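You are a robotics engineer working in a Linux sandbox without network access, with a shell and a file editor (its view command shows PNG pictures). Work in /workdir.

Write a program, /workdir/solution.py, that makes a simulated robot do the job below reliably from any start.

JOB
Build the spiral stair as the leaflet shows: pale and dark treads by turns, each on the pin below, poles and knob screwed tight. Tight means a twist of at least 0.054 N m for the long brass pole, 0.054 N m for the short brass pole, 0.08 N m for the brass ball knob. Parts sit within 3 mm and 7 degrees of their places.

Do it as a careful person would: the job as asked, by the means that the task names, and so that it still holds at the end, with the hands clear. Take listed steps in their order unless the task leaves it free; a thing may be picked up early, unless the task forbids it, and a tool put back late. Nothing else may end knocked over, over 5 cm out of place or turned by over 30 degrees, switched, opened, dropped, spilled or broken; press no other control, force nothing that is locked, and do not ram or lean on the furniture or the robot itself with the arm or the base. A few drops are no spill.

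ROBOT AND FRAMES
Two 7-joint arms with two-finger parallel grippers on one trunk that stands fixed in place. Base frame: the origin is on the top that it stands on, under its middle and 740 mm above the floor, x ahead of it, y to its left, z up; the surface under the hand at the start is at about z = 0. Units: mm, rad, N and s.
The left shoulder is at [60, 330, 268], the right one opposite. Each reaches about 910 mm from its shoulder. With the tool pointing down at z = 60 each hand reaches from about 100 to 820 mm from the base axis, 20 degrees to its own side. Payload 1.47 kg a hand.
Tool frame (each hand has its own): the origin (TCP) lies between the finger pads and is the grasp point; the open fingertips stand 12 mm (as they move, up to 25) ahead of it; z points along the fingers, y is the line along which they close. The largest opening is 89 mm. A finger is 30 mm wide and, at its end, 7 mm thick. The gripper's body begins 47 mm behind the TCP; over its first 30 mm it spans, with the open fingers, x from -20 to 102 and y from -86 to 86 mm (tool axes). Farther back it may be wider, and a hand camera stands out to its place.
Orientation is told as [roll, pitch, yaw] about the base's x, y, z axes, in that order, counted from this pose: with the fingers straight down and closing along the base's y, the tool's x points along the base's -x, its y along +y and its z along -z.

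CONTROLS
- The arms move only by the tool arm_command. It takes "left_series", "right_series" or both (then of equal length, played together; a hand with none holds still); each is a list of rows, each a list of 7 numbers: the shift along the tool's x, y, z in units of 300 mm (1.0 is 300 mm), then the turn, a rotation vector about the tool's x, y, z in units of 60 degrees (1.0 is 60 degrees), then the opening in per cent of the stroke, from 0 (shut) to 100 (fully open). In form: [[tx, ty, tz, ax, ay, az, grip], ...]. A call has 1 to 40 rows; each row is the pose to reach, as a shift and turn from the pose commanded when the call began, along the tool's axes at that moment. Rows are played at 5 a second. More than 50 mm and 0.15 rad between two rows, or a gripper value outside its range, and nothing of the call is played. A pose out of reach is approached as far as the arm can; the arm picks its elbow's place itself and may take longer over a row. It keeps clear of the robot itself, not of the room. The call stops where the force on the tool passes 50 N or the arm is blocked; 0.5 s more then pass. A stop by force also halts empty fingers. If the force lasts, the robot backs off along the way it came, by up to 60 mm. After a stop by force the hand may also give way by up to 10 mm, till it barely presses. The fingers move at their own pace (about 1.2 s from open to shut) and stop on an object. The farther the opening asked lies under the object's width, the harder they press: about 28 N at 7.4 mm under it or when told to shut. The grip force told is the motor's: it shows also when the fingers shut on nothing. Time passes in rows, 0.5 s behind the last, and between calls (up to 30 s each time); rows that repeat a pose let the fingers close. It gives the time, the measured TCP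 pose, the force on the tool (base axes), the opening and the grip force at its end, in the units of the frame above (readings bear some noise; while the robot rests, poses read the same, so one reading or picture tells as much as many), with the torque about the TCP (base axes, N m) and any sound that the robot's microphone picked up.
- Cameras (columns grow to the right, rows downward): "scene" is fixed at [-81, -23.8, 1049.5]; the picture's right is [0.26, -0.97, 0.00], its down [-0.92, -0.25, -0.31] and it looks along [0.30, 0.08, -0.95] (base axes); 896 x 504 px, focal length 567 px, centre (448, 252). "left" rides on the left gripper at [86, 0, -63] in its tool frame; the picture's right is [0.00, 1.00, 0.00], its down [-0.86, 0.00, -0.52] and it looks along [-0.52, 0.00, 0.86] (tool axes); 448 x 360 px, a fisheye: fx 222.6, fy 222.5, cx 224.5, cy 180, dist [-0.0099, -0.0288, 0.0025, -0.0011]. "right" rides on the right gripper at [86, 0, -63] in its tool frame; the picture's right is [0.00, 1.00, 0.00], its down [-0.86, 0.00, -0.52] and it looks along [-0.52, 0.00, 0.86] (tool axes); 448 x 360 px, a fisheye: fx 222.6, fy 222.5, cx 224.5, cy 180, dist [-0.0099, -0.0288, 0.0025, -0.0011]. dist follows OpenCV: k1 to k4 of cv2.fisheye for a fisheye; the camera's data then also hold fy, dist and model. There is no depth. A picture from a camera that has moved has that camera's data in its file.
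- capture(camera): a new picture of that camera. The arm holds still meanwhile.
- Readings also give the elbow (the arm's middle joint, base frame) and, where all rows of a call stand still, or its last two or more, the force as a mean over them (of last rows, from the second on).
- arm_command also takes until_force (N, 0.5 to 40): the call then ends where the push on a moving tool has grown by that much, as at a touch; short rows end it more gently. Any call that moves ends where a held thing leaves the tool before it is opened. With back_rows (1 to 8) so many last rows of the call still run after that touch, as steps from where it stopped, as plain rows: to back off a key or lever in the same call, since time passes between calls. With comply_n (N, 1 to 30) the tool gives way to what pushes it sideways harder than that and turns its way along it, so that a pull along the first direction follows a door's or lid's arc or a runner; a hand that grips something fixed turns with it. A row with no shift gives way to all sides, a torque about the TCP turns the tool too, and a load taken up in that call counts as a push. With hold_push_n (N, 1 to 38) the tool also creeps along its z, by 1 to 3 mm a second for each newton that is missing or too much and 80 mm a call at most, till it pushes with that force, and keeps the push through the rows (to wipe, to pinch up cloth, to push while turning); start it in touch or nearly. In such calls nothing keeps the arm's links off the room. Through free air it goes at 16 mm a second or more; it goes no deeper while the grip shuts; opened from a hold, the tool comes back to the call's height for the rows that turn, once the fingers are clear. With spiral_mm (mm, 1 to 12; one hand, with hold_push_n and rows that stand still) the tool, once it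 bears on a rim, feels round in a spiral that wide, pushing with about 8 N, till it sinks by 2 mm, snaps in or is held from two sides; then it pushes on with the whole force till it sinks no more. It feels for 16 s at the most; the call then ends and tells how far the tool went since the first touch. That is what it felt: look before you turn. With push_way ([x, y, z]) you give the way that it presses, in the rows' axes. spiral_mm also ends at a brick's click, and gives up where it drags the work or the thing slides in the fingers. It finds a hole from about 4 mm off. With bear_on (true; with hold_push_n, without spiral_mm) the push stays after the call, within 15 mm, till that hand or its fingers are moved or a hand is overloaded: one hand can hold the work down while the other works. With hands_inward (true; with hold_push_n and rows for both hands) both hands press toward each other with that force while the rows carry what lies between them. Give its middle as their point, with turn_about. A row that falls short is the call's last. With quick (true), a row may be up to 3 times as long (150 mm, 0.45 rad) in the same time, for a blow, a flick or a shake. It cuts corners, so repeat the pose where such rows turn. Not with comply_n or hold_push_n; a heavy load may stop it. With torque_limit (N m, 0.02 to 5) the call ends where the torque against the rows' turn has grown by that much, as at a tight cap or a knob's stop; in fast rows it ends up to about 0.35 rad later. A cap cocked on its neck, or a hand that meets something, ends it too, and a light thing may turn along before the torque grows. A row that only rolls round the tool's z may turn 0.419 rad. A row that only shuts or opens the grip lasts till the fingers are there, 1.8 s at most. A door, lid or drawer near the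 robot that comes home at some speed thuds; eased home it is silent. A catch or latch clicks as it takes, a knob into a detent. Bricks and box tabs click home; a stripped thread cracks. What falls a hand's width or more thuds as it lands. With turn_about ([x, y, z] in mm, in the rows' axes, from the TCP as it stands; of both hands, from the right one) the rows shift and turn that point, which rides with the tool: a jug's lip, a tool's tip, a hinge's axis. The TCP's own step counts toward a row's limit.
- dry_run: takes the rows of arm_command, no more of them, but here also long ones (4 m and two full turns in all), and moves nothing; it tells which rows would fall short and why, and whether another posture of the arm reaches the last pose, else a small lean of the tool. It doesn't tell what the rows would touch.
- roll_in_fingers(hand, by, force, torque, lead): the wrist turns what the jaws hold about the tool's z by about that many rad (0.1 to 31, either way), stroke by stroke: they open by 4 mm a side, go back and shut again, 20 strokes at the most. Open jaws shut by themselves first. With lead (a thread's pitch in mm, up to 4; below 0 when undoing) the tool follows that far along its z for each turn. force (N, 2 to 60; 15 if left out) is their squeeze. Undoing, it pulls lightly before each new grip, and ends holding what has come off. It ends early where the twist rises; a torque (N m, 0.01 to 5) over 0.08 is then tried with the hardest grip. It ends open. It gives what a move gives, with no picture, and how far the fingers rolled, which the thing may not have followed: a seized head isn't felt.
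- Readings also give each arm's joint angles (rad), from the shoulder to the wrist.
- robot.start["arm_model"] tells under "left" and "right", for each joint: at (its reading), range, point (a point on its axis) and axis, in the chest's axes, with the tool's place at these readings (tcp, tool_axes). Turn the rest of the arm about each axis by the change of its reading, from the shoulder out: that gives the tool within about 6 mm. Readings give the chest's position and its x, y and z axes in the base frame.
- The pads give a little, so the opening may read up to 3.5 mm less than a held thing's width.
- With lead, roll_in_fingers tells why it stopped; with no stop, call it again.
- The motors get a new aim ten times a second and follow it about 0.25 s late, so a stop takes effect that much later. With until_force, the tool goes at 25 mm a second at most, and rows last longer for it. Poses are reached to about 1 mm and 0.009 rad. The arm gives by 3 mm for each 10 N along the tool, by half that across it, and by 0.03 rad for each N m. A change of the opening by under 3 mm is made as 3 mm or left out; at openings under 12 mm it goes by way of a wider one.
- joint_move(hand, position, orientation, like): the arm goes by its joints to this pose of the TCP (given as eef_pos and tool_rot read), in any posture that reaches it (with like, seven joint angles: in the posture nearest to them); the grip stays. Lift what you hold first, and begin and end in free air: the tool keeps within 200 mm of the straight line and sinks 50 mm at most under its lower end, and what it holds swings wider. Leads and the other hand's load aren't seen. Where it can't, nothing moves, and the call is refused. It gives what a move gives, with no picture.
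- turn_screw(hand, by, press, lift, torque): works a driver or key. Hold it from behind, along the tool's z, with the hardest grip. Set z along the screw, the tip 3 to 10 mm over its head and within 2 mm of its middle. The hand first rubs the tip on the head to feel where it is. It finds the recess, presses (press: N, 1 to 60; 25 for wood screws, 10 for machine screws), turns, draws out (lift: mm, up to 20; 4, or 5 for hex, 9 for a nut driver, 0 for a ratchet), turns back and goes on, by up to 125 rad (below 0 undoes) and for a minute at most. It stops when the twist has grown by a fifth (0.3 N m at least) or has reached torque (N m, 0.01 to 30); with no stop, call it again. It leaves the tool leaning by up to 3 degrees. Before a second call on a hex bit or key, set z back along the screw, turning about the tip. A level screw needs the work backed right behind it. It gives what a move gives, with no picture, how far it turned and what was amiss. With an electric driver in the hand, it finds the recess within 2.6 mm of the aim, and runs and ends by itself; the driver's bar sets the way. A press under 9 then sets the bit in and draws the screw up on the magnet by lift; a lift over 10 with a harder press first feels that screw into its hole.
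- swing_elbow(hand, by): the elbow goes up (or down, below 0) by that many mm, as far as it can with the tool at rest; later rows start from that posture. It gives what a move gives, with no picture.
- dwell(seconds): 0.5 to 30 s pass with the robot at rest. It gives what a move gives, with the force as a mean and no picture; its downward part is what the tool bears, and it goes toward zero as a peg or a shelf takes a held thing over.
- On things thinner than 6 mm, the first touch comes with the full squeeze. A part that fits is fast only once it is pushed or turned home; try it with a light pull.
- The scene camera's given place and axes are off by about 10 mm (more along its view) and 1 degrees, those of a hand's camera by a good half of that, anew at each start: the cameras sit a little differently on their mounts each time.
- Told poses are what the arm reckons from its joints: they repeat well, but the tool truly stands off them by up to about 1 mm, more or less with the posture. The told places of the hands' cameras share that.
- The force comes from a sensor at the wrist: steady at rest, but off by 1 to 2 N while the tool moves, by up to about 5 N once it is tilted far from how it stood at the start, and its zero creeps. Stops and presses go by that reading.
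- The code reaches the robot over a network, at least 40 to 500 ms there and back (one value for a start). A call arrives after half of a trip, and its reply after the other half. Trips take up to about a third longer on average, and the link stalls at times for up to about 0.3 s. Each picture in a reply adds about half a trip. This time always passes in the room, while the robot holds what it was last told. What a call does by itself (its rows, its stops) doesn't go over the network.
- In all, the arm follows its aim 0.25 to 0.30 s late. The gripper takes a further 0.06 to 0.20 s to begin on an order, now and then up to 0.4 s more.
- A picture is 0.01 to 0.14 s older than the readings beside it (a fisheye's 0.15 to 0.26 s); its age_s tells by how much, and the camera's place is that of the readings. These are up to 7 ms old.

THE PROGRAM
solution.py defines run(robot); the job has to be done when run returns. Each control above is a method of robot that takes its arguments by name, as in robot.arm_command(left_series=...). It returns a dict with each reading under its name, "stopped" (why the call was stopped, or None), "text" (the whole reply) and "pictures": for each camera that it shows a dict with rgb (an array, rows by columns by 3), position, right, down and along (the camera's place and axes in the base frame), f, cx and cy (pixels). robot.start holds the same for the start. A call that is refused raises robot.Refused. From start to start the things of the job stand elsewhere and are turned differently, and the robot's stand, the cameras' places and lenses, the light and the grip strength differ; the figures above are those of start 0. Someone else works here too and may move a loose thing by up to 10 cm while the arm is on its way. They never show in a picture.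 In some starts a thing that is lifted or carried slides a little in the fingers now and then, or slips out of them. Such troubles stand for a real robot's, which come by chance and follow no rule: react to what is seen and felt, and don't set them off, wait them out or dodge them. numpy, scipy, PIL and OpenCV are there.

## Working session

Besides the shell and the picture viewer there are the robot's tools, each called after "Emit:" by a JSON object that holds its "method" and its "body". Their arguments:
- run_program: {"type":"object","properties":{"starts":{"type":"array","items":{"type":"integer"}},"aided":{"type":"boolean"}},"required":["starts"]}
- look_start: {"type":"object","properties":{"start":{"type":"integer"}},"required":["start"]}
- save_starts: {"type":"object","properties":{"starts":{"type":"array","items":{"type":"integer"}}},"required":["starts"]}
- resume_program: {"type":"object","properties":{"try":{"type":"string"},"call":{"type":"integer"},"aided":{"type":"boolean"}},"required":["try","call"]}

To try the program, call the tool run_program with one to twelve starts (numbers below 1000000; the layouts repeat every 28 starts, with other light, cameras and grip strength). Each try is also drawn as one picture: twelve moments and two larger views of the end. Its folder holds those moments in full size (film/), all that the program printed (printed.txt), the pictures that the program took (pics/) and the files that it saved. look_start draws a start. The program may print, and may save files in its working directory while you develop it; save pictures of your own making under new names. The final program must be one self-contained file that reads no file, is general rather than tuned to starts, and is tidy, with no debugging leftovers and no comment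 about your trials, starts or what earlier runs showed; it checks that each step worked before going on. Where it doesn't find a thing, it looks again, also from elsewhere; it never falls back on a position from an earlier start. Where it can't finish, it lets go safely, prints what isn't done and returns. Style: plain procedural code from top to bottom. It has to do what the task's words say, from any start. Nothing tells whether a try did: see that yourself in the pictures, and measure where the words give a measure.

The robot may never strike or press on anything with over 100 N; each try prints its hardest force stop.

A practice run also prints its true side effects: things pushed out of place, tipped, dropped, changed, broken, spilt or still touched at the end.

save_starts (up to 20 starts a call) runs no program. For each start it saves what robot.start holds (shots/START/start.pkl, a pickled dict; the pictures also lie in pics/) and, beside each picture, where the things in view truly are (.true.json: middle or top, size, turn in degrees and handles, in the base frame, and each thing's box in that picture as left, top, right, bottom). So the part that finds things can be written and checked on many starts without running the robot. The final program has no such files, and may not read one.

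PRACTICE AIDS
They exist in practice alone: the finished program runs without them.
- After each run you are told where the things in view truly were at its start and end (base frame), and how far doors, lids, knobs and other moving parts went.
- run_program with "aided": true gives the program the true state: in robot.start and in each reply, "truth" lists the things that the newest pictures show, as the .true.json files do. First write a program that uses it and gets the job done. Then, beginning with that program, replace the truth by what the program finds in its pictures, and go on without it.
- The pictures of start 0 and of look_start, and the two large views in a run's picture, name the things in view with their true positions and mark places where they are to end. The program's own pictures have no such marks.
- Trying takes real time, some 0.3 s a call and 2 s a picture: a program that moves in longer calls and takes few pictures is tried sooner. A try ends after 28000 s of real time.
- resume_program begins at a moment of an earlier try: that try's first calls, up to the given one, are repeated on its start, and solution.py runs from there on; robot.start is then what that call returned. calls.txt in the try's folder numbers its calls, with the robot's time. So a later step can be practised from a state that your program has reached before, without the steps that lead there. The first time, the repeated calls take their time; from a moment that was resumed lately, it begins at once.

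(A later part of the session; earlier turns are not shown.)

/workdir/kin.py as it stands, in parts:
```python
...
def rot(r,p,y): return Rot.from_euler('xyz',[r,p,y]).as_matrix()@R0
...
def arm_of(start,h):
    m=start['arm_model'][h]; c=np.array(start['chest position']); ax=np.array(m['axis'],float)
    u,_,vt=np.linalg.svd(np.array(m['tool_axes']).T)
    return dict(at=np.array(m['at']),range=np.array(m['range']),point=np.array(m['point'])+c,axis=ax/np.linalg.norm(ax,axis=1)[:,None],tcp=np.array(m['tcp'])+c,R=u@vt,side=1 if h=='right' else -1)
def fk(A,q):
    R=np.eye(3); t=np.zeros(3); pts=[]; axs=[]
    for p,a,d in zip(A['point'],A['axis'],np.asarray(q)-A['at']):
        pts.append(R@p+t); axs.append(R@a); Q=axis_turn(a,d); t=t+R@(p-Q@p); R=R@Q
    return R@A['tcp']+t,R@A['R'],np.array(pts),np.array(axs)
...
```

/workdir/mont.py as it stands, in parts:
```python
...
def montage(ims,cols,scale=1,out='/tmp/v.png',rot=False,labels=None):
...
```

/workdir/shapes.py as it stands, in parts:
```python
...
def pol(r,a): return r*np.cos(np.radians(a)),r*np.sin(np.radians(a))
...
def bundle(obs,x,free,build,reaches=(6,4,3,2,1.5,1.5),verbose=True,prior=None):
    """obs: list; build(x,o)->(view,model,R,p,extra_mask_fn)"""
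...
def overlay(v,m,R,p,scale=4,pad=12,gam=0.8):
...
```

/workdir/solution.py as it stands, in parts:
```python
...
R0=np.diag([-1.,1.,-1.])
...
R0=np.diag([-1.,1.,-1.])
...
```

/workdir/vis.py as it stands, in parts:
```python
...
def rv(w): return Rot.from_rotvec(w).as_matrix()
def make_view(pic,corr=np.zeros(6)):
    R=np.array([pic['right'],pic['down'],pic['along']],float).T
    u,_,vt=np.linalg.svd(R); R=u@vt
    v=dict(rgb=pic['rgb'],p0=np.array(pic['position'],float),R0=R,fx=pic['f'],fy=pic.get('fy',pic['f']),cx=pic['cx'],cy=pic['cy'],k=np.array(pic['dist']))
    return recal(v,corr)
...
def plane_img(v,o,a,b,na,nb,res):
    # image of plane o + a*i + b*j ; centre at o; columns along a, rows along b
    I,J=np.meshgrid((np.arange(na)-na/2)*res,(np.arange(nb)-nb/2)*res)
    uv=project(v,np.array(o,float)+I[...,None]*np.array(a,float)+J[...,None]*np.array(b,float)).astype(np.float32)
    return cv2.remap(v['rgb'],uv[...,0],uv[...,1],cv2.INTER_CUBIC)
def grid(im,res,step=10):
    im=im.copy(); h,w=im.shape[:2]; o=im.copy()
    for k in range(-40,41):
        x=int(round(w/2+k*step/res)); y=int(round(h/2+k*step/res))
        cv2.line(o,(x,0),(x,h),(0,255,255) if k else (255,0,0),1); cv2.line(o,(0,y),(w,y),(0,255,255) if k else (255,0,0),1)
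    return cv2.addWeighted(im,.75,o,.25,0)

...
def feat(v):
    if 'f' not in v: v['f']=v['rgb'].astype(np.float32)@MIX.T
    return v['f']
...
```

View /tmp/v.png

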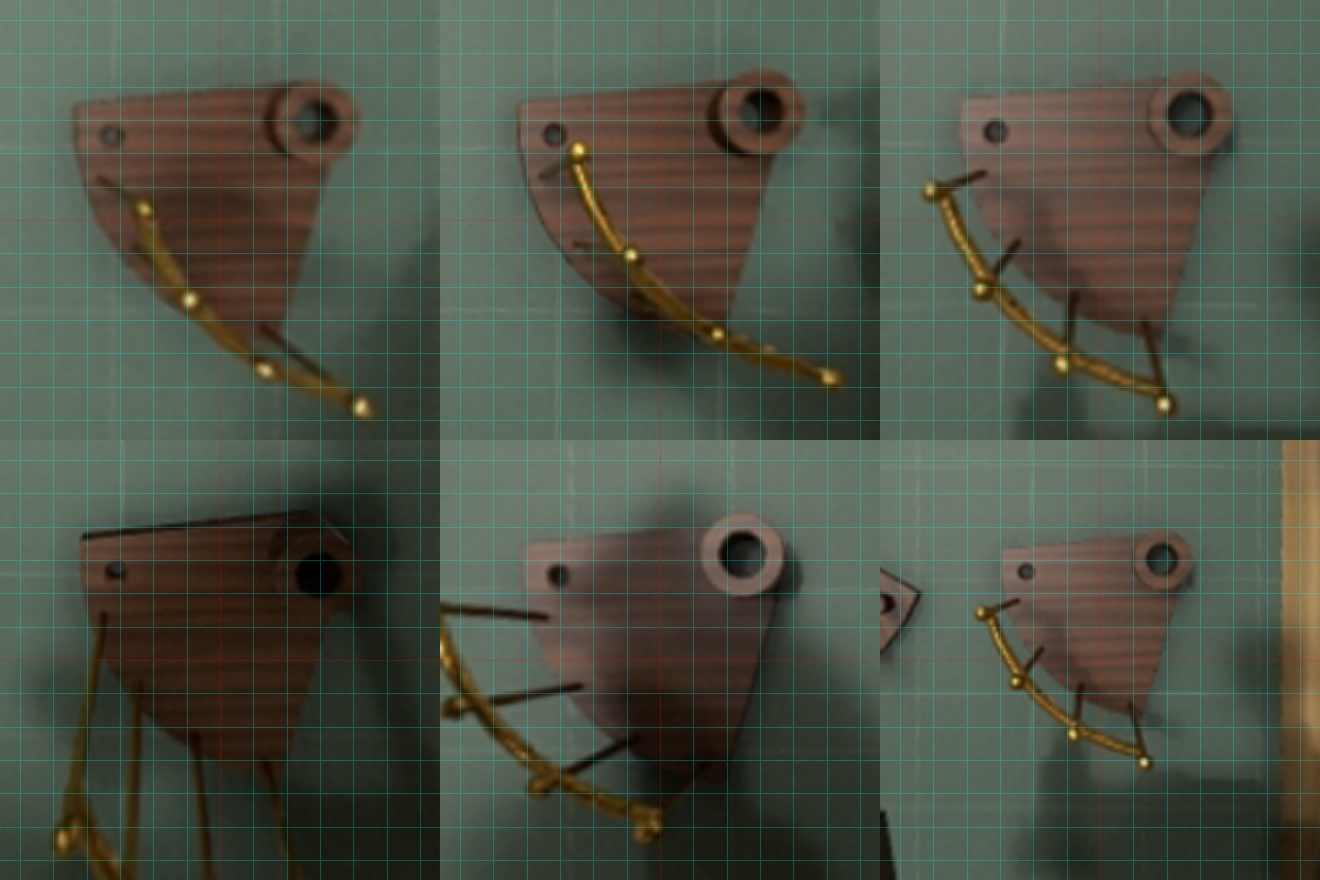

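```bash
cd /workdir; export OMP_NUM_THREADS=1; cat > /tmp/a.py <<'E'
import sys; sys.path.insert(0,'/workdir')
from shapes import *; from mont import *
P=pickle.load(open('runs/014_start6/pics.pkl','rb'))
cR=np.array([-1.2,0.2,-5.2,0.0006,-0.0009,0.0054])
V=[make_view(p[1],cR if p[0]=='right' else np.zeros(6)) for p in P]
def landing(d):
    arc=[pol(d['Ro'],a) for a in np.linspace(d['a0'],d['a1'],13)]
    poly=np.array([pol(12,d['b0'])]+arc+[pol(12,d['b1'])])
    m=[('prism','plate',poly,0,d['t'],[24]+[3]*12+[24,0],[1,13]),
     ('cyl','hub',0,0,d['rh'],0,d['H'],36,5,36),('rim','bore',0,0,d['rbore'],d['H'],24),('rim','hole',d['rp'],0,d['rhole'],d['t'],12)]
    for i in range(4):
        bx,by=pol(d['balr'],d['g0']+i*d['dg'])
        m+=[('cyl','rod',bx,by,d['balw'],d['t'],d['ballz'],0,10,0),('ball','bead',bx,by,d['ballz'],d['ballr'],12)]
    return m
x=dict(D,a0=-9.3,a1=76.,b0=-89.,b1=156.,g0=11.,dg=20.,rp=57.2,ballz=68.5,ballr=2.4,balr=63.)
obs=[dict(v=V[k],i=k) for k in (3,4,5,6,7)]
for o in obs:
    feat(o['v'])
    for a in 'xyzuvw': x[f'{a}{o["i"]}_']=0.
def build(y,o):
    i=o['i']; return o['v'],landing(y),rv([y[f'{a}{i}_'] for a in 'uvw'])@rv([0,0,np.radians(-175)]),np.array([465.5,-222,10])+[y[f'{a}{i}_'] for a in 'xyz']
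for o in obs:
    i=o['i']; x,_=bundle([o],x,[f'{a}{i}_' for a in 'xyw'],build,(6,4,3,2),False)
SH=['a0','a1','b0','b1','t','H','rh','rbore','rhole','rp','balr','g0','dg','balw','ballr','ballz']
for it in range(5):
    x,_=bundle(obs,x,SH,build,(4,) if it<2 else (2,),it==4)
    for o in obs:
        i=o['i']; x,_=bundle([o],x,[f'{a}{i}_' for a in 'xyzw'],build,(2,1.5),it==4)
ims=[overlay(*build(x,o),440) for o in obs]
z=lambda im,x0,y0,s:cv2.resize((255*(im[::-1,::-1][y0:y0+s,x0:x0+s]/255.)**.7).astype(np.uint8),(440,440),interpolation=cv2.INTER_CUBIC)
ims+=[z(P[13][1]['rgb'],185,155,70),z(P[12][1]['rgb'],175,155,70),z(P[12][1]['rgb'],355,85,70)]
montage(ims,4)
import kin
s=pickle.load(open('shots/6/start.pkl','rb'))
for h in ('left','right'):
    A=kin.arm_of(s,h); print(A['range'])
_,_,pts,axs=kin.fk(A,np.zeros(7)); print(pts.round(1),axs.round(2),_)
for i in range(28):
    s=pickle.load(open(f'shots/{i}/start.pkl','rb')); print(i,s['left_eef_pos'],s['right_eef_pos'],s['left_joint angles'][2],s['right_joint angles'][2],s['left_joint angles'][6],s['right_joint angles'][6],s['left_tool_rot'][2],s['right_tool_rot'][2])
E
python /tmp/a.py
```

```text
n 1389 med 0.196 {'a0': -9.76, 'a1': 78.14, 'b0': -102.3, 'b1': 144.86, 't': 5.56, 'H': 16.61, 'rh': 11.79, 'rbore': 6.42, 'rhole': 3.62, 'rp': 57.09, 'balr': 63.12, 'g0': 10.31, 'dg': 20.9, 'balw': 1.24, 'ballr': 1.6, 'ballz': 69.13}
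n 291 med 0.165 {'x3_': -1.16, 'y3_': 0.12, 'z3_': 0.5, 'w3_': 0.0113}
n 268 med 0.194 {'x4_': -0.61, 'y4_': 0.81, 'z4_': 1.07, 'w4_': 0.0171}
n 238 med 0.2 {'x5_': -0.0395, 'y5_': 1.56, 'z5_': 1.09, 'w5_': 0.0166}
n 275 med 0.174 {'x6_': 0.28, 'y6_': 1.13, 'z6_': -0.0464, 'w6_': 0.0156}
n 291 med 0.238 {'x7_': 0.47, 'y7_': 0.29, 'z7_': -0.0563, 'w7_': 0.0128}
[[-3.05433  3.05433]
 [-2.02458  2.05949]
 [-3.05433  3.05433]
 [-0.05236  3.15905]
 [-3.05433  3.05433]
 [-1.65806  3.10669]
 [-3.05433  3.05433]]
[[-3.05433  3.05433]
 [-2.02458  2.05949]
 [-3.05433  3.05433]
 [-0.05236  3.15905]
 [-3.05433  3.05433]
 [-1.65806  3.10669]
 [-3.05433  3.05433]]
[[  60.  -330.1  268. ]
 [  60.  -330.1  268. ]
 [  60.  -330.1  561. ]
 [ 112.5 -330.1  561. ]
 [  35.  -330.1  903.5]
 [  35.  -330.1  903.5]
 [ -41.  -330.1 1000.5]] [[ 0.  0.  1.]
 [ 0.  1.  0.]
 [ 0. -0.  1.]
 [ 0.  1. -0.]
 [ 0.  0.  1.]
 [ 0.  1. -0.]
 [ 0.  0.  1.]] [[-9.99999994e-01 -1.10651118e-04  2.75798990e-06]
 [ 1.10651256e-04 -9.99999993e-01  5.00985361e-05]
 [ 2.75244642e-06  5.00988410e-05  9.99999999e-01]]
0 [414.4, 488.6, 250.2] [462.7, -5.6, 336.6] 0.59 0.202 2.541 -2.442 0.0 0.0
1 [408.9, 216.7, 312.0] [379.4, -97.3, 324.6] -0.792 -0.145 -2.426 -2.475 0.002 0.001
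2 [377.5, 266.6, 347.4] [388.4, -51.3, 331.8] -0.71 0.068 -2.412 -2.449 0.0 0.0
3 [365.7, 284.2, 316.7] [386.1, -65.6, 299.6] -0.641 0.017 -2.515 -2.461 0.0 -0.002
4 [390.2, 246.8, 281.8] [386.6, -64.4, 355.4] -0.787 0.023 -2.412 -2.463 0.0 0.0
5 [382.1, 86.0, 354.4] [413.8, -206.6, 303.7] -0.155 -0.827 -2.456 -2.414 0.005 0.0
6 [412.6, 408.4, 299.7] [461.6, 24.8, 322.5] 0.278 0.106 2.813 -2.403 0.0 0.0
7 [387.0, 393.4, 307.6] [506.8, -11.1, 297.4] 0.466 0.393 2.698 -2.45 -0.002 -0.002
8 [385.2, 255.0, 316.6] [387.9, -56.4, 312.0] -0.792 0.063 -2.337 -2.456 -0.002 0.0
9 [402.4, 309.9, 323.8] [505.7, -98.7, 273.9] -0.841 0.386 -2.452 -2.635 0.0 0.0
10 [370.0, 385.0, 314.1] [462.7, -13.0, 301.3] 0.443 0.232 2.691 -2.456 0.0 0.0
11 [365.9, 282.9, 324.4] [493.8, -22.0, 261.3] -0.653 0.405 -2.492 -2.466 0.0 0.002
12 [449.2, 256.0, 299.7] [376.8, -108.0, 348.3] -0.869 -0.204 -2.621 -2.47 0.002 0.001
13 [421.7, 327.9, 271.9] [461.6, -31.6, 274.7] 0.794 0.157 2.758 -2.492 0.003 0.0
14 [393.1, 244.5, 278.3] [376.7, -105.9, 321.6] -0.312 -0.197 -2.749 -2.47 -0.002 0.0
15 [409.6, 493.5, 301.3] [461.6, 30.7, 348.6] 0.651 0.152 2.473 -2.386 0.002 -0.002
16 [451.8, 292.7, 251.9] [442.3, -135.6, 262.9] -0.744 -0.515 -2.812 -2.594 0.0 0.0
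17 [411.4, 211.9, 302.7] [456.4, -75.4, 268.9] -0.859 0.096 -2.372 -2.574 0.002 0.002
18 [356.5, 497.2, 330.8] [390.3, 32.8, 349.8] 0.141 0.075 2.564 -2.307 0.002 0.002
19 [443.2, 428.8, 319.7] [458.1, 61.5, 259.1] 0.314 0.08 2.803 -2.349 -0.002 0.0
20 [330.6, 464.2, 360.3] [462.5, 14.1, 336.8] 0.265 0.182 2.508 -2.41 0.0 0.0
21 [391.6, 247.6, 296.3] [387.0, -60.3, 283.8] -0.777 0.047 -2.41 -2.459 0.001 0.0
22 [368.6, 280.0, 337.6] [388.5, -46.5, 330.7] -0.651 0.063 -2.489 -2.436 0.0 -0.002
23 [395.9, 239.1, 338.9] [453.9, -92.2, 262.1] -0.794 0.098 -2.353 -2.602 0.0 0.0
24 [406.9, 345.2, 270.2] [385.3, -74.6, 330.8] 0.73 -0.037 2.714 -2.468 0.0 0.0
25 [369.6, 277.8, 328.4] [492.2, -105.7, 278.7] -0.749 0.206 -2.335 -2.658 -0.002 0.001
26 [448.6, 405.2, 294.4] [461.6, -22.5, 294.9] 0.557 0.164 2.789 -2.477 0.0 0.0
27 [427.4, 417.0, 331.1] [462.5, 10.9, 321.5] 0.234 0.195 2.833 -2.416 0.0 0.0
```

View /tmp/v.png

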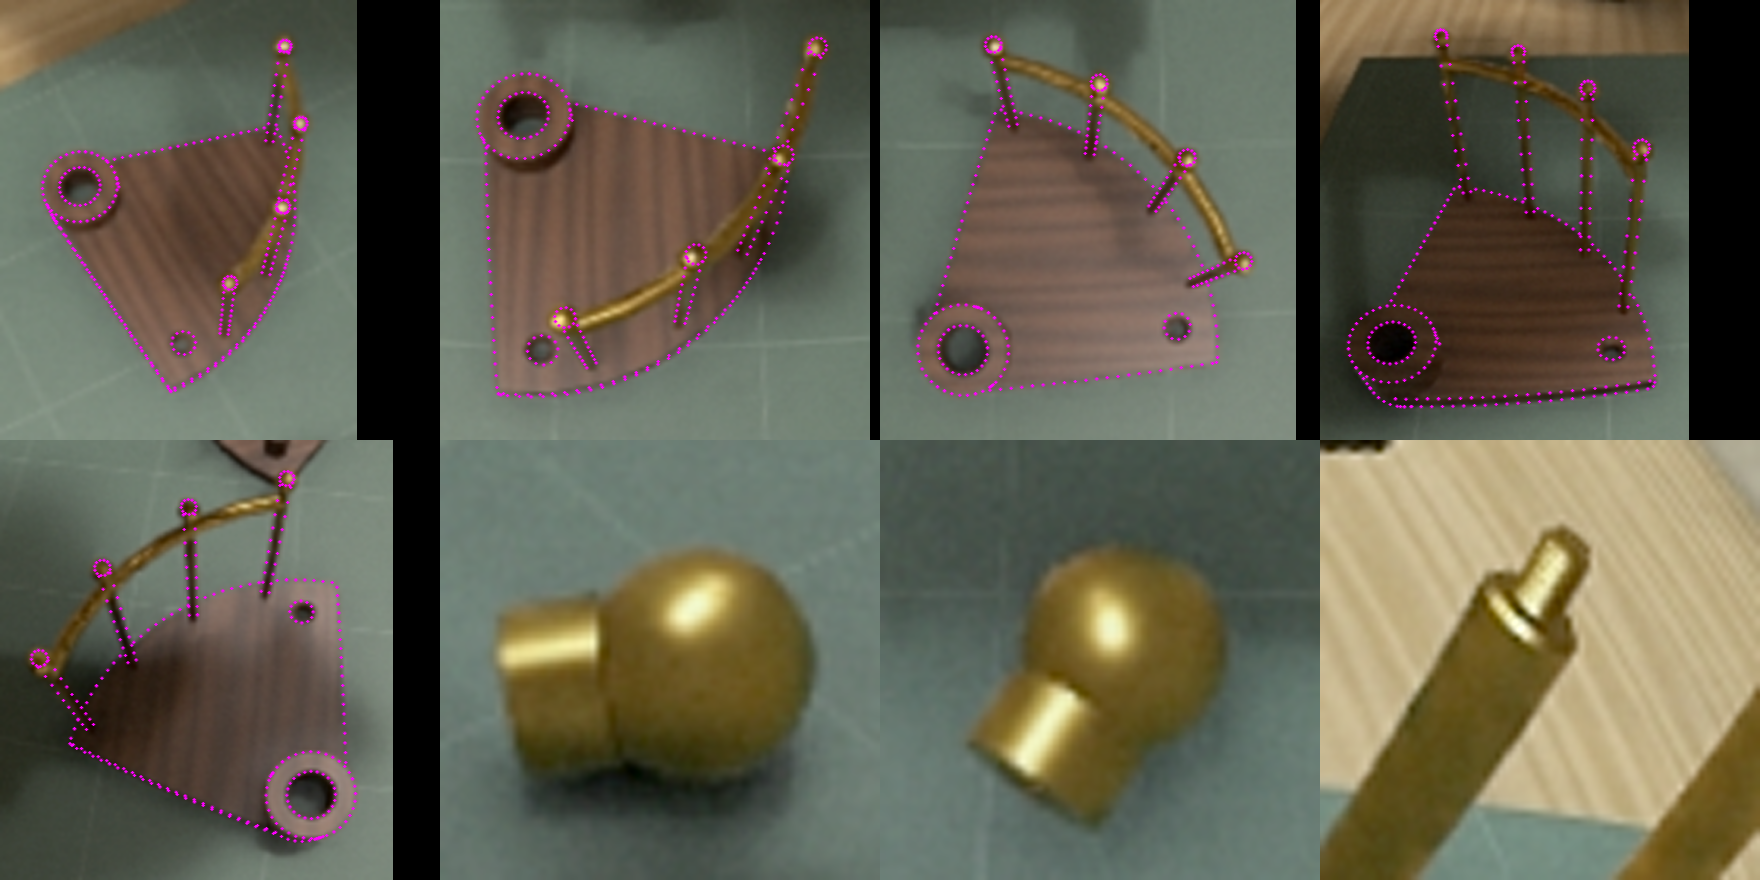

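```bash
cd /workdir; export OMP_NUM_THREADS=1
cat > /tmp/a.py <<'E'
import sys; sys.path.insert(0,'/workdir')
from shapes import *; from mont import *
from kin import rot
P=pickle.load(open('runs/006_start6/pics.pkl','rb'))
ims=[]
for k in (12,13,14,15):
    c,p,r,t=P[k]; v=make_view(p); R=rot(*r['right_tool_rot']); o=np.array(r['right_eef_pos'])
    e=R.T@(v['p']-o); print(k,e.round(),r['right_gripper_width'])
    a=R[:,1] if abs(e[0])>abs(e[1]) else R[:,0]
    im=plane_img(v,o-50*R[:,2],a,R[:,2],440,440,0.5)
    ims.append(grid((255*(im/255.)**.6).astype(np.uint8),0.5))
montage(ims,4)
E
python /tmp/a.py
```

```text
12 [  1. 208. -38.] 24.0
13 [-208.    1.  -39.] 24.0
14 [  0. 208.  41.] 24.0
15 [208.  -2.  61.] 24.0
```

View /tmp/v.png

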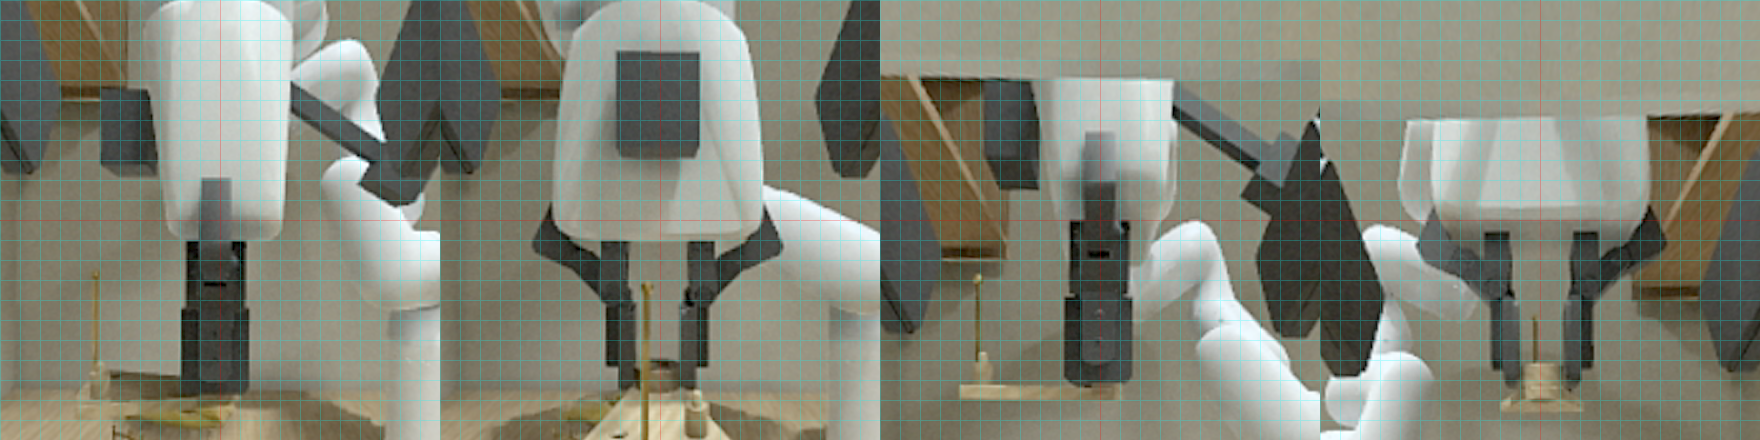

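```bash
mkdir -p /workdir/src && cd /workdir/src && cat > a_shapes.py <<'E'
"""Build the model spiral stair: long pole, seven treads, short pole, four treads, landing, knob.

Everything is found with the hand cameras, by laying the parts' outlines over the pictures.
Lengths are in mm, angles in rad. A pose is a pair (position, rotation matrix).
"""
from types import SimpleNamespace as Record

import cv2
import numpy as np
from scipy.spatial.distance import cdist
from scipy.spatial.transform import Rotation

DEG = np.pi / 180
UP = np.array([0.0, 0.0, 1.0])
HANDS = ("right", "left")


class Trouble(Exception):
    """A step that did not work."""


# ---------------------------------------------------------------- poses

def turn(vector):
    """The rotation matrix of a rotation vector."""
    return cv2.Rodrigues(np.asarray(vector, float))[0]


def turn_between(R0, R1):
    """The rotation vector, in base axes, that leads from R0 to R1."""
    return Rotation.from_matrix(R1 @ R0.T).as_rotvec()


def spin(angle):
    return turn(angle * UP)


def wrap(angle):
    return (angle + np.pi) % (2 * np.pi) - np.pi


def heading(R):
    """The turn about the vertical of a part or a tool, told by its y axis."""
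    return np.arctan2(-R[0, 1], R[1, 1])


def lean(R):
    return np.arccos(min(abs(R[2, 2]), 1.0))


def tool_axes(roll, pitch, yaw):
    return Rotation.from_euler("xyz", [roll, pitch, yaw]).as_matrix() @ np.diag([-1.0, 1.0, -1.0])


def chain(a, b):
    return a[0] + a[1] @ b[0], a[1] @ b[1]


def invert(pose):
    return -pose[0] @ pose[1], pose[1].T


def shifted(pose, shift):
    return pose[0] + shift, pose[1]


def outward(pose, points):
    return points @ pose[1].T + pose[0]


def inward(pose, points):
    return (points - pose[0]) @ pose[1]


def polar(radius, degrees):
    return radius * np.cos(degrees * DEG), radius * np.sin(degrees * DEG)


def norm(vectors):
    return np.linalg.norm(vectors, axis=-1)


# ---------------------------------------------------------------- the kit

MAT_TOP = 10.0
BOSS_TOP = 29.0          # over the plinth's foot
RISE = 17.0              # of one tread
FIRST_PIN = 120 * DEG    # in the plinth's axes
STUD = 9.0
THREAD = 3.0             # the last part of a stud, which has to be screwed
BALL_MIDDLE = 19.0       # over the knob's foot
POLE_BODY = {"long pole": 119.0, "short pole": 86.0}


def prism(corners, z0, z1):
    return Record(form="prism", corners=np.array(corners, float), z0=z0, z1=z1)


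def block(x0, x1, y0, y1, z0, z1):
    return prism([[x0, y0], [x1, y0], [x1, y1], [x0, y1]], z0, z1)


def rod(xy, r, z0, z1, rims=()):
    return Record(form="rod", xy=np.array(xy, float), r=r, z0=z0, z1=z1, rims=rims)


def rim(xy, r, z):
    return Record(form="rim", xy=np.array(xy, float), r=r, rims=(z,))


def ball(xy, r, z):
    return Record(form="ball", middle=np.array([*xy, z], float), r=r)


def step_shape(end, balusters, height):
    """A hub with a wedge of a plate. The origin is under the hub, the pin's hole lies on x."""
    arc = [polar(68, a) for a in np.linspace(-9.2, end, round(end / 8) + 2)]
    solids = [prism([polar(12, -89)] + arc + [polar(12, end + 80)], 0, 6),
              rod((0, 0), 12, 0, RISE, (0, RISE)), rim((0, 0), 6.4, RISE), rim((57.2, 0), 2.8, 6)]
    for angle in balusters:
        solids += [rod(polar(63.2, angle), 1.27, 6, height), ball(polar(63.2, angle), 2.3, height)]
    return solids


def pole_shape(body):
    return [rod((0, 0), 6, 0, body - 1.2, (0, body - 1.2)), rod((0, 0), 3, body - 1.2, body + STUD - 0.6, (body + STUD - 0.6,))]


SHAPES = {
    "plinth": [block(-80, 80, -80, 80, 0, 16.7), rod((0, 0), 12, 16.7, BOSS_TOP, (16.7, BOSS_TOP)),
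               rod((0, 0), 3, BOSS_TOP, 37.4, (37.4,)), rod(polar(57.2, 120), 4.5, 16.7, BOSS_TOP, (16.7, BOSS_TOP)),
               rod(polar(57.2, 120), 2, BOSS_TOP, 34.5)],
    "tread": step_shape(38.8, [10.5], 62.6) + [rod(polar(57.2, 30), 4.5, 6, RISE, (RISE,)), rod(polar(57.2, 30), 2, RISE, 22.5)],
    "landing": step_shape(78.8, [10.5, 31.5, 52.5, 73.5], 69),
    "long pole": pole_shape(POLE_BODY["long pole"]),
    "short pole": pole_shape(POLE_BODY["short pole"]),
    "knob": [rod((0, 0), 9, 0, 11, (0,)), ball((0, 0), 12, BALL_MIDDLE)],
    "holder": [block(-40, 40, -11, 11, 0, 18)],
}


def spheres_of(solids):
    """Spheres (x, y, z, r) that stand in for a shape where clearances are reckoned."""
    found = []
    for s in solids:
        if s.form == "ball":
            found.append([*s.middle, s.r])
        elif s.form == "rod":
            r = max(s.r, 3)
            found += [[*s.xy, z, r + 1] for z in np.linspace(s.z0 + r / 2, s.z1 - r / 2, int((s.z1 - s.z0) / (1.5 * r)) + 2)]
        elif s.form == "prism":
            r, middle = (s.z1 - s.z0) / 2 + 1, s.corners.mean(0)
            inset = s.corners - (s.corners - middle) / norm(s.corners - middle)[:, None] * r
            for share in np.linspace(1, 0, int(norm(inset - middle).min() / (3 * r)) + 2, endpoint=False):
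                ring = middle + share * (inset - middle)
                for a, b in zip(ring, np.roll(ring, -1, 0)):
                    found += [[*xy, (s.z0 + s.z1) / 2, r] for xy in np.linspace(a, b, int(norm(b - a) / (2 * r)) + 1, endpoint=False)]
    return np.array(found)


SPHERES = {kind: spheres_of(solids) for kind, solids in SHAPES.items()}
SPHERES["landing"] = np.vstack([SPHERES["landing"], [[*polar(63.2, a), 65, 5] for a in range(10, 78, 6)]])


def spheres_at(kind, pose):
    return np.c_[outward(pose, SPHERES[kind][:, :3]), SPHERES[kind][:, 3]]


def hand_boxes(width):
    """The gripper with its camera as boxes (x0, x1, y0, y1, z0, z1) in the tool's axes."""
    half, tip = width / 2, 25 - 13 * (max(width - 30, 0) / 59) ** 2
    finger = [[-10, 10, half, half + 8, tip - 12, tip], [-16, 16, half, half + 13, -45, tip - 6],
              [-8, 8, half, half + 32, -45, tip - 43], [-8, 8, half, min(half + 51, 86), -62, -31]]
    other = [[x0, x1, -y1, -y0, z0, z1] for x0, x1, y0, y1, z0, z1 in finger]
    body = [[-27, 27, -53, 53, -85, -43], [-38, 38, -53, 53, -160, -85], [-53, 0, -18, 18, -120, -77],
            [38, 80, -12, 12, -120, -86], [70, 104, -22, 22, -90, -56]]
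    return np.array(finger + other + body, float)


E
cat > c_motion.py <<'E'
# ---------------------------------------------------------------- the arms and the room round them

def make_arm(start, name):
    model, chest = start["arm_model"][name], np.array(start["chest position"])
    axes = np.array(model["axis"], float)
    u, _, vt = np.linalg.svd(np.array(model["tool_axes"], float).T)
    return Record(name=name, side=1 if name == "right" else -1, at=np.array(model["at"]), limits=np.array(model["range"]),
                  points=np.array(model["point"]) + chest, axes=axes / norm(axes)[:, None],
                  tool=(np.array(model["tcp"]) + chest, u @ vt), mount=np.zeros(6), grip=100.0, held=None, parked=False)


def forward(arm, q):
    """The tool's pose and the joints' points and axes at these joint angles."""
    shift, R, points, axes = np.zeros(3), np.eye(3), [], []
    for point, axis, change in zip(arm.points, arm.axes, q - arm.at):
        points.append(R @ point + shift)
        axes.append(R @ axis)
        step = turn(axis * change)
        shift, R = shift + R @ (point - step @ point), R @ step
    return chain((shift, R), arm.tool), np.array(points), np.array(axes)


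def solve(arm, pose, q, free=range(7)):
    """The joint angles nearest to q that reach a pose, or None."""
    q, free = np.array(q, float), list(free)
    for _ in range(30):
        (p, R), points, axes = forward(arm, q)
        error = np.r_[(pose[0] - p) / 300, turn_between(R, pose[1])]
        if norm(error) < 2e-3:
            return q
        J = np.c_[np.cross(axes, p - points) / 300, axes].T[:, free]
        change = J.T @ np.linalg.solve(J @ J.T + 1e-4 * np.eye(6), error)
        q[free] += change * min(1, 0.5 / abs(change).max())
    return None


def posture(arm, pose):
    """The joint angles with the elbow up that reach a pose, or None."""
    wrist = pose[0] - 250 * pose[1][:, 2] - arm.points[0]
    bearing = np.arctan2(wrist[1], wrist[0])
    guess = [bearing * arm.side, 0.2, 0, 1.8, 0, 1.2, arm.side * (bearing - heading(pose[1]) - np.pi)]
    q = solve(arm, pose, guess, (0, 1, 3, 4, 5, 6))
    if q is not None:
        q[6] = wrap(q[6])
    return q


def within_limits(arm, q, margin):
    return q is not None and bool(np.all((q > arm.limits[:, 0] + margin) & (q < arm.limits[:, 1] - margin)))


def link_spheres(arm, q):
    """Spheres over the arm: seven on the column and upper arm, then the elbow, forearm and wrist."""
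    (tcp, R), points, axes = forward(arm, q)
    shoulder, elbow, wrist, flange = points[1], points[3], points[5], tcp - 160 * R[:, 2]
    links = [(shoulder * [1, 1, 0], shoulder - 90 * UP, 4, 66), (shoulder, (shoulder + elbow) / 2, 3, 78),
             ((shoulder + 3 * elbow) / 4, elbow, 2, 78), (wrist - 240 * axes[4], wrist, 6, 58),
             (flange - 95 * R[:, 2], flange - 10 * R[:, 2], 3, 50)]
    return np.array([[*middle, r] for a, b, n, r in links for middle in np.linspace(a, b, n)])


def hand_corners(boxes):
    return np.vstack([boxes[:, [i, j, k]] for i in (0, 1) for j in (2, 3) for k in (4, 5)])


def box_gap(boxes, spheres):
    beyond = np.maximum(boxes[:, 0::2] - spheres[:, None, :3], spheres[:, None, :3] - boxes[:, 1::2])
    return (norm(np.maximum(beyond, 0)) + np.minimum(beyond.max(2), 0) - spheres[:, 3:]).min()


def sphere_gap(a, b):
    return (cdist(a[:, :3], b[:, :3]) - a[:, 3:] - b[:, 3]).min()


def bench_round(x, y):
    """What the arms keep out of round a plinth at (x, y): boxes, and the foot of the leaning leaflet."""
    far = 2000
    boxes = [[-far, far, -far, far, -far, -3],                          # the bench
             [x - 135, x + 205, y - 405, y + 405, -far, MAT_TOP - 3],   # the mat
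             [x + 385, far, -far, far, -far, far],                      # the wall behind
             [-far, far, -far, y - 650, -far, far],                     # the wall on the right
             [x + 215, far, -far, far, 575, 625],                       # the shelf
             [x - 150, far, y + 420, far, -far, 75],                    # cloths beside the mat
             [x - 100, far, -far, y - 425, -far, 60],
             [-far, 55, -50, 50, -far, 30], [-far, 25, -40, 40, -far, far]]   # the scene camera's post
    return Record(boxes=np.array(boxes, float), leaflet=x + 215, middle=np.array([x, y]))


def obstacles(job, arm, without=(), other_q=None):
    """Spheres over the things that stand about and over the other arm."""
    other = job.arms[HANDS[arm.name == "right"]]
    q = other.q if other_q is None else other_q
    tool = forward(other, q)[0]
    hand = outward(tool, np.array([[0, 0, 0], [0, -35, -50], [0, 35, -50], [60, 0, -80], [-10, 0, -110]], float))
    things = [spheres_at(part.kind, part.pose) for part in job.parts if part is not arm.held and not any(part is w for w in without)]
    return np.vstack(things + [link_spheres(other, q) + [0, 0, 0, 15], np.c_[hand, np.full(5, 70)]])


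def clearance(job, arm, q, pose, width, cloud, load=None):
    """The smallest gap round the arm, its hand and the hand's load (spheres in the tool's axes)."""
    boxes, links = hand_boxes(width), link_spheres(arm, q)
    corners = outward(pose, hand_corners(boxes))
    probes = np.vstack([np.c_[corners, np.zeros(len(corners))], links[6:]])
    near = np.vstack([cloud[norm(cloud[:, :3] - pose[0]) < 200 + cloud[:, 3]], links[:7] + [0, 0, 0, 10]])
    gaps = [box_gap(boxes, np.c_[inward(pose, near[:, :3]), near[:, 3]]), sphere_gap(links[6:], cloud),
            sphere_gap(links[13:], links[:6])]
    if load is not None:
        carried = np.c_[outward(pose, load[:, :3]), load[:, 3]]
        probes = np.vstack([probes, carried])
        gaps.append(sphere_gap(carried, near))
    before_leaflet = (job.bench.leaflet - probes[:, 0]) * 0.875 + probes[:, 2] * 0.485
    return min(*gaps, box_gap(job.bench.boxes, probes), (np.maximum(before_leaflet, probes[:, 2] - 270) - probes[:, 3]).min())


# ---------------------------------------------------------------- moving

def take_readings(job, reply):
    for arm in job.arms.values():
        arm.pose = np.array(reply[arm.name + "_eef_pos"], float), tool_axes(*reply[arm.name + "_tool_rot"])
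        arm.q = np.array(reply[arm.name + "_joint angles"], float)
        arm.width = reply[arm.name + "_gripper_width"]
        arm.force = np.array(reply[arm.name + "_ft_force"], float)
        arm.moment = np.array(reply[arm.name + "_moment"], float)
    return reply


def at_pose(a, b, mm=3.0, angle=0.025):
    return norm(a[0] - b[0]) < mm and norm(turn_between(a[1], b[1])) < angle


def sweep(start, end, step=40.0, swing=None, pivot=None):
    """Poses from start to end, a row apart. Swing is the turn about the vertical; with a pivot they curve round it."""
    if swing is None:
        swing = wrap(heading(end[1]) - heading(start[1]))
    rest = turn_between(start[1], spin(-swing) @ end[1])
    shares = np.linspace(0, 1, 41)[:, None]
    line = start[0] + shares * (end[0] - start[0])
    if pivot is not None:
        a, b = (complex(*(p[0] - pivot)[:2]) for p in (start, end))
        arc = a * (b / a) ** shares[:, 0]
        line[:, :2] = pivot[:2] + np.c_[arc.real, arc.imag]
    rows = int(max(norm(np.diff(line, axis=0)).max() * 40 / step, (abs(swing) + norm(rest)) / 0.135)) + 1
    return [(np.array([np.interp(s, shares[:, 0], c) for c in line.T]), spin(s * swing) @ turn(s * rest) @ start[1])
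            for s in np.arange(1, rows + 1) / rows]


def play(job, arm, poses, **options):
    """Send poses to an arm as rows. Returns why it stopped, or None."""
    while poses:
        count = 18 if len(poses) > 21 or norm(turn_between(arm.aim[1], poses[-1][1])) > 2.6 else len(poses)
        batch, poses = poses[:count], poses[count:]
        rows = [[*(inward(arm.aim, p) / 300), *(turn_between(arm.aim[1], R) @ arm.aim[1] / (60 * DEG)), arm.grip] for p, R in batch]
        reply = take_readings(job, job.robot.arm_command(**{arm.name + "_series": np.array(rows).tolist()}, **options))
        arm.parked = False
        if reply["stopped"] or "hold_push_n" in options or not at_pose(arm.pose, batch[-1], 5.0, 0.04):
            arm.aim = arm.pose
            return reply["stopped"] or (None if "hold_push_n" in options else "it fell short")
        arm.aim = batch[-1]
    return None


def move(job, arm, pose, step=40.0):
    """A straight move through free air, which ends at rest."""
    stopped = play(job, arm, sweep(arm.aim, pose, step) + [pose] * 2)
    if stopped:
        raise Trouble(f"the {arm.name} arm stopped: {stopped}")


def feel(job, arm, pose, force, step=4.0):
    """A straight move that ends at a touch. Returns whether something stopped it."""
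    return play(job, arm, sweep(arm.aim, pose, step), until_force=force) is not None


def set_grip(job, arm, percent):
    arm.grip = float(percent)
    play(job, arm, [arm.aim] * 3)


def joint_path(arm, q, poses, margin=0.1):
    """The joint angles along poses, or None where they come to a limit."""
    path = []
    for pose in poses:
        q_next = solve(arm, pose, q)
        if not within_limits(arm, q_next, margin) or abs(q_next - q).max() > 0.7:
            return None
        q = q_next
        path.append(q)
    return path


def find_route(job, arm, goal, margin=14.0):
    """The lowest clear way to a pose: up, across and down. Returns its poses, or None."""
    cloud, width = obstacles(job, arm), max(arm.width, arm.grip * 0.89)
    load = None if arm.held is None else spheres_at(arm.held.kind, arm.in_hand)
    q_goal = posture(arm, goal)
    if q_goal is None:
        return None
    slack = [min(margin, clearance(job, arm, q, pose, width, cloud, load)) - 3 for q, pose in ((arm.q, arm.aim), (q_goal, goal))]
    short = wrap(heading(goal[1]) - heading(arm.aim[1]))
    lowest = max(arm.aim[0][2], goal[0][2])
    for height in [lowest] + [h for h in range(120, 441, 40) if h > lowest + 10]:
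        top, over = (shifted(pose, (height - pose[0][2]) * UP) for pose in (arm.aim, goal))
        for swing in (short, short - np.copysign(2 * np.pi, short)):
            for pivot in (None, arm.points[0]):
                legs = [sweep(arm.aim, top, 25), sweep(top, over, 35, swing, pivot), sweep(over, goal, 25)]
                poses = [pose for leg in legs for pose in leg + leg[-1:]]
                needs = [need for leg, need in zip(legs, (slack[0], max(min(slack), 6), max(slack[1], 2))) for _ in range(len(leg) + 1)]
                path = joint_path(arm, arm.q, poses)
                if path and all(clearance(job, arm, q, pose, width, cloud, load) > need for q, pose, need in zip(path, poses, needs)):
                    return poses + [goal]
    return None


def swing_to(job, arm, goal):
    """Go by the joints to a pose high over the bench; this also brings the elbow back up."""
    q_goal, cloud = posture(arm, goal), obstacles(job, arm)
    if not within_limits(arm, q_goal, 0.05):
        return False
    if any(clearance(job, arm, q, forward(arm, q)[0], arm.width, cloud) < 10 for q in np.linspace(arm.q, q_goal, 25)[3:]):
        return False
    angles = Rotation.from_matrix(goal[1] @ tool_axes(0, 0, 0).T).as_euler("xyz")
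    try:
        take_readings(job, job.robot.joint_move(hand=arm.name, position=goal[0].tolist(), orientation=angles.tolist(), like=q_goal.tolist()))
    except job.robot.Refused:
        return False
    arm.aim = goal if at_pose(arm.pose, goal) else arm.pose
    return True


def travel(job, arm, goal):
    poses = find_route(job, arm, goal)
    if poses is None:
        raise Trouble(f"no clear way for the {arm.name} arm")
    stopped = play(job, arm, poses)
    if stopped:
        raise Trouble(f"the {arm.name} arm stopped: {stopped}")


def camera_over(xy, height, pitch, yaw):
    """The tool's pose that puts its camera at a height over a spot."""
    R = tool_axes(0, pitch, yaw)
    return np.array([*xy, height]) - R @ [86, 0, -63], R


def rest_pose(job, arm):
    x, y = job.bench.middle
    return np.array([x + 5, y - arm.side * 400, 250]), tool_axes(0, 0, -arm.side * 130 * DEG)


def park(job, arm):
    if not arm.parked:
        travel(job, arm, rest_pose(job, arm))
        arm.parked = True


E
cat > /workdir/t_survey.py <<'E'
import pickle, time
def run(robot):
    job = Record(robot=robot, arms={h: make_arm(robot.start, h) for h in HANDS}, parts=[], bench=bench_round(290, 0))
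    take_readings(job, robot.start)
    for a in job.arms.values(): a.aim = a.pose
    D=[]; truth={}
    def cap(arm):
        r=robot.capture(camera=arm.name)
        D.append(dict(hand=arm.name,pic=r['pictures'][arm.name],tool=arm.pose,width=arm.width,q=arm.q))
        for t in r['truth']: truth[t['name'],tuple(np.round(np.array(t['centre'])/20))]=t
        print(arm.name,arm.pose[0],arm.q.round(2),np.round(arm.pose[0]-arm.aim[0],1))
    for h,y in (('right',-90),('left',140)):
        arm=job.arms[h]; g=camera_over((320,y),330,0.3,-arm.side*90*DEG)
        if not swing_to(job,arm,g): print('NO SWING'); travel(job,arm,g)
        move(job,arm,g); cap(arm)
    x,y=[t['centre'][:2] for t in truth.values() if 'plinth' in t['name']][0]
    job.bench=bench_round(x,y)
    def view(arm,dx,dy,z,pitch,yaw):
        g=camera_over((x+dx,y-arm.side*dy),z,pitch,-arm.side*yaw*DEG)
        ps=find_route(job,arm,g)
        if ps is None: print('NO ROUTE',arm.name,dx,dy); return
        qp=joint_path(arm,arm.q,ps)[-1]
        s=play(job,arm,ps)
        if s: print('STOP',s)
        print('pred err',(qp-arm.q).round(2),len(ps)); cap(arm)
    L,Rr=job.arms['left'],job.arms['right']
    view(L,20,170,330,0.3,90); view(L,-10,310,330,0.3,90); park(job,L)
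    view(Rr,-70,0,230,0.1,20); view(Rr,80,20,250,0.2,180); view(Rr,20,160,310,0.3,100); view(Rr,0,310,310,0.3,90); park(job,Rr)
    view(L,80,20,250,0.2,180); view(L,-70,0,230,0.1,20); view(L,0,-40,300,0.4,100)
    for d in D: d['pic']['rgb']=np.array(d['pic']['rgb'])
    pickle.dump((D,list(truth.values())),open('survey.pkl','wb'))
E
cd /workdir; cat src/a_shapes.py src/c_motion.py t_survey.py > solution.py; python -c "
import solution as s
for k,v in s.SPHERES.items(): print(k,len(v))"
```

```text
plinth 115
tread 85
landing 163
long pole 19
short pole 15
knob 3
holder 24
```

Emit:
{"method": "run_program", "body": {"starts": [0,5], "aided": true}}

```text
start 0: the program crashed; ended at 0 s after 0 calls; force stops 0; side effects: none; picture: runs/015_start0/film.png
truly, at the start (base frame, mm): pale maple tread middle [206.0, -242.0, 42.0], turned 114.0 degrees; dark walnut tread middle [172.0, 109.0, 32.0], turned -132.0 degrees; pale maple tread middle [361.0, -122.0, 42.0], turned -15.0 degrees; dark walnut tread middle [458.0, 249.0, 42.0], turned -130.0 degrees; pale maple tread middle [459.0, 124.0, 42.0], turned -74.0 degrees; dark walnut tread middle [171.0, -36.0, 34.0], turned 62.0 degrees; pale maple tread middle [256.0, 278.0, 42.0], turned -15.0 degrees; dark walnut tread middle [337.0, -240.0, 42.0], turned -6.0 degrees; pale maple tread middle [466.0, -122.0, 42.0], turned -15.0 degrees; dark walnut tread middle [345.0, 296.0, 42.0], turned 88.0 degrees; pale maple tread middle [351.0, 179.0, 42.0], turned -152.0 degrees; railed landing middle [471.0, -233.0, 45.0], turned -143.0 degrees; long brass pole middle [438.0, 365.0, 74.0], turned 90.0 degrees; short brass pole middle [382.0, 365.0, 58.0], turned 90.0 degrees; brass ball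 knob middle [308.0, 386.0, 21.0], turned -80.0 degrees; teal t-shirt middle [304.0, 545.0, 34.0], its own corners (two of the hem, then the upper outer ends) [[373.0, 545.0, 2.0], [316.0, 545.0, 1.0], [275.0, 639.0, 1.0], [363.0, 463.0, 5.0]], the middle of its top edge [213.0, 550.0, 2.0], 21% lying open
truly, at the end (base frame, mm): pale maple tread middle [206.0, -242.0, 42.0], turned 114.0 degrees; dark walnut tread middle [172.0, 109.0, 32.0], turned -132.0 degrees; pale maple tread middle [361.0, -122.0, 42.0], turned -15.0 degrees; dark walnut tread middle [458.0, 249.0, 42.0], turned -130.0 degrees; pale maple tread middle [459.0, 124.0, 42.0], turned -74.0 degrees; dark walnut tread middle [171.0, -36.0, 34.0], turned 62.0 degrees; pale maple tread middle [256.0, 278.0, 42.0], turned -15.0 degrees; dark walnut tread middle [337.0, -240.0, 42.0], turned -6.0 degrees; pale maple tread middle [466.0, -122.0, 42.0], turned -15.0 degrees; dark walnut tread middle [345.0, 296.0, 42.0], turned 88.0 degrees; pale maple tread middle [351.0, 179.0, 42.0], turned -152.0 degrees; railed landing middle [471.0, -233.0, 45.0], turned -143.0 degrees; long brass pole middle [438.0, 365.0, 74.0], turned 90.0 degrees; short brass pole middle [382.0, 365.0, 58.0], turned 90.0 degrees; brass ball knob middle [308.0, 386.0, 21.0], turned -80.0 degrees; teal t-shirt middle [304.0, 545.0, 34.0], its own corners (two of the hem, then the upper outer ends) [[373.0, 545.0, 2.0], [316.0, 545.0, 1.0], [275.0, 639.0, 1.0], [363.0, 463.0, 5.0]], the middle of its top edge [213.0, 550.0, 2.0], 21% lying open
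NO SWING
Traceback (most recent call last):
  File "solution.py", line 448, in run
    if not swing_to(job,arm,g): print('NO SWING'); travel(job,arm,g)
                                                   ~~~~~~^^^^^^^^^^^
  File "solution.py", line 412, in travel
    raise Trouble(f"no clear way for the {arm.name} arm")
<run_path>.Trouble: no clear way for the right arm

start 5: the program crashed; ended at 3 s after 3 calls; force stops 0; side effects: none; picture: runs/015_start5/film.png
truly, at the start (base frame, mm): pale maple tread middle [256.0, -422.0, 42.0], turned -15.0 degrees; dark walnut tread middle [256.0, -22.0, 42.0], turned -15.0 degrees; pale maple tread middle [361.0, -322.0, 42.0], turned -15.0 degrees; dark walnut tread middle [517.0, 99.0, 42.0], turned 141.0 degrees; pale maple tread middle [480.0, -23.0, 42.0], turned -64.0 degrees; dark walnut tread middle [173.0, -314.0, 38.0], turned -59.0 degrees; pale maple tread middle [256.0, 78.0, 42.0], turned -15.0 degrees; dark walnut tread middle [361.0, -422.0, 42.0], turned -15.0 degrees; pale maple tread middle [466.0, -322.0, 42.0], turned -15.0 degrees; dark walnut tread middle [361.0, 78.0, 42.0], turned -15.0 degrees; pale maple tread middle [361.0, -22.0, 42.0], turned -15.0 degrees; railed landing middle [480.0, -465.0, 45.0], turned -47.0 degrees; long brass pole middle [438.0, 165.0, 74.0], turned 90.0 degrees; short brass pole middle [382.0, 165.0, 58.0], turned 90.0 degrees; brass ball knob middle [316.0, 183.0, 21.0], turned 176.0 degrees; slate plinth middle [325.0, -180.0, 29.0], turned -90.0 degrees
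truly, at the end (base frame, mm): pale maple tread middle [256.0, -422.0, 42.0], turned -15.0 degrees; dark walnut tread middle [256.0, -22.0, 42.0], turned -15.0 degrees; pale maple tread middle [361.0, -322.0, 42.0], turned -15.0 degrees; dark walnut tread middle [517.0, 99.0, 42.0], turned 141.0 degrees; pale maple tread middle [480.0, -23.0, 42.0], turned -64.0 degrees; dark walnut tread middle [173.0, -314.0, 38.0], turned -59.0 degrees; pale maple tread middle [256.0, 78.0, 42.0], turned -15.0 degrees; dark walnut tread middle [361.0, -422.0, 42.0], turned -15.0 degrees; pale maple tread middle [466.0, -322.0, 42.0], turned -15.0 degrees; dark walnut tread middle [361.0, 78.0, 42.0], turned -15.0 degrees; pale maple tread middle [361.0, -22.0, 42.0], turned -15.0 degrees; railed landing middle [480.0, -465.0, 45.0], turned -47.0 degrees; long brass pole middle [438.0, 165.0, 74.0], turned 90.0 degrees; short brass pole middle [382.0, 165.0, 58.0], turned 90.0 degrees; brass ball knob middle [316.0, 183.0, 21.0], turned 176.0 degrees; slate plinth middle [325.0, -180.0, 29.0], turned -90.0 degrees
right [ 320.1 -153.7  244.4] [ 0.42 -0.67  0.    2.62  0.31  1.09 -1.28] [ 0.1 -0.2  0. ]
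NO SWING
Traceback (most recent call last):
  File "solution.py", line 448, in run
    if not swing_to(job,arm,g): print('NO SWING'); travel(job,arm,g)
                                                   ~~~~~~^^^^^^^^^^^
  File "solution.py", line 412, in travel
    raise Trouble(f"no clear way for the {arm.name} arm")
<run_path>.Trouble: no clear way for the left arm
```

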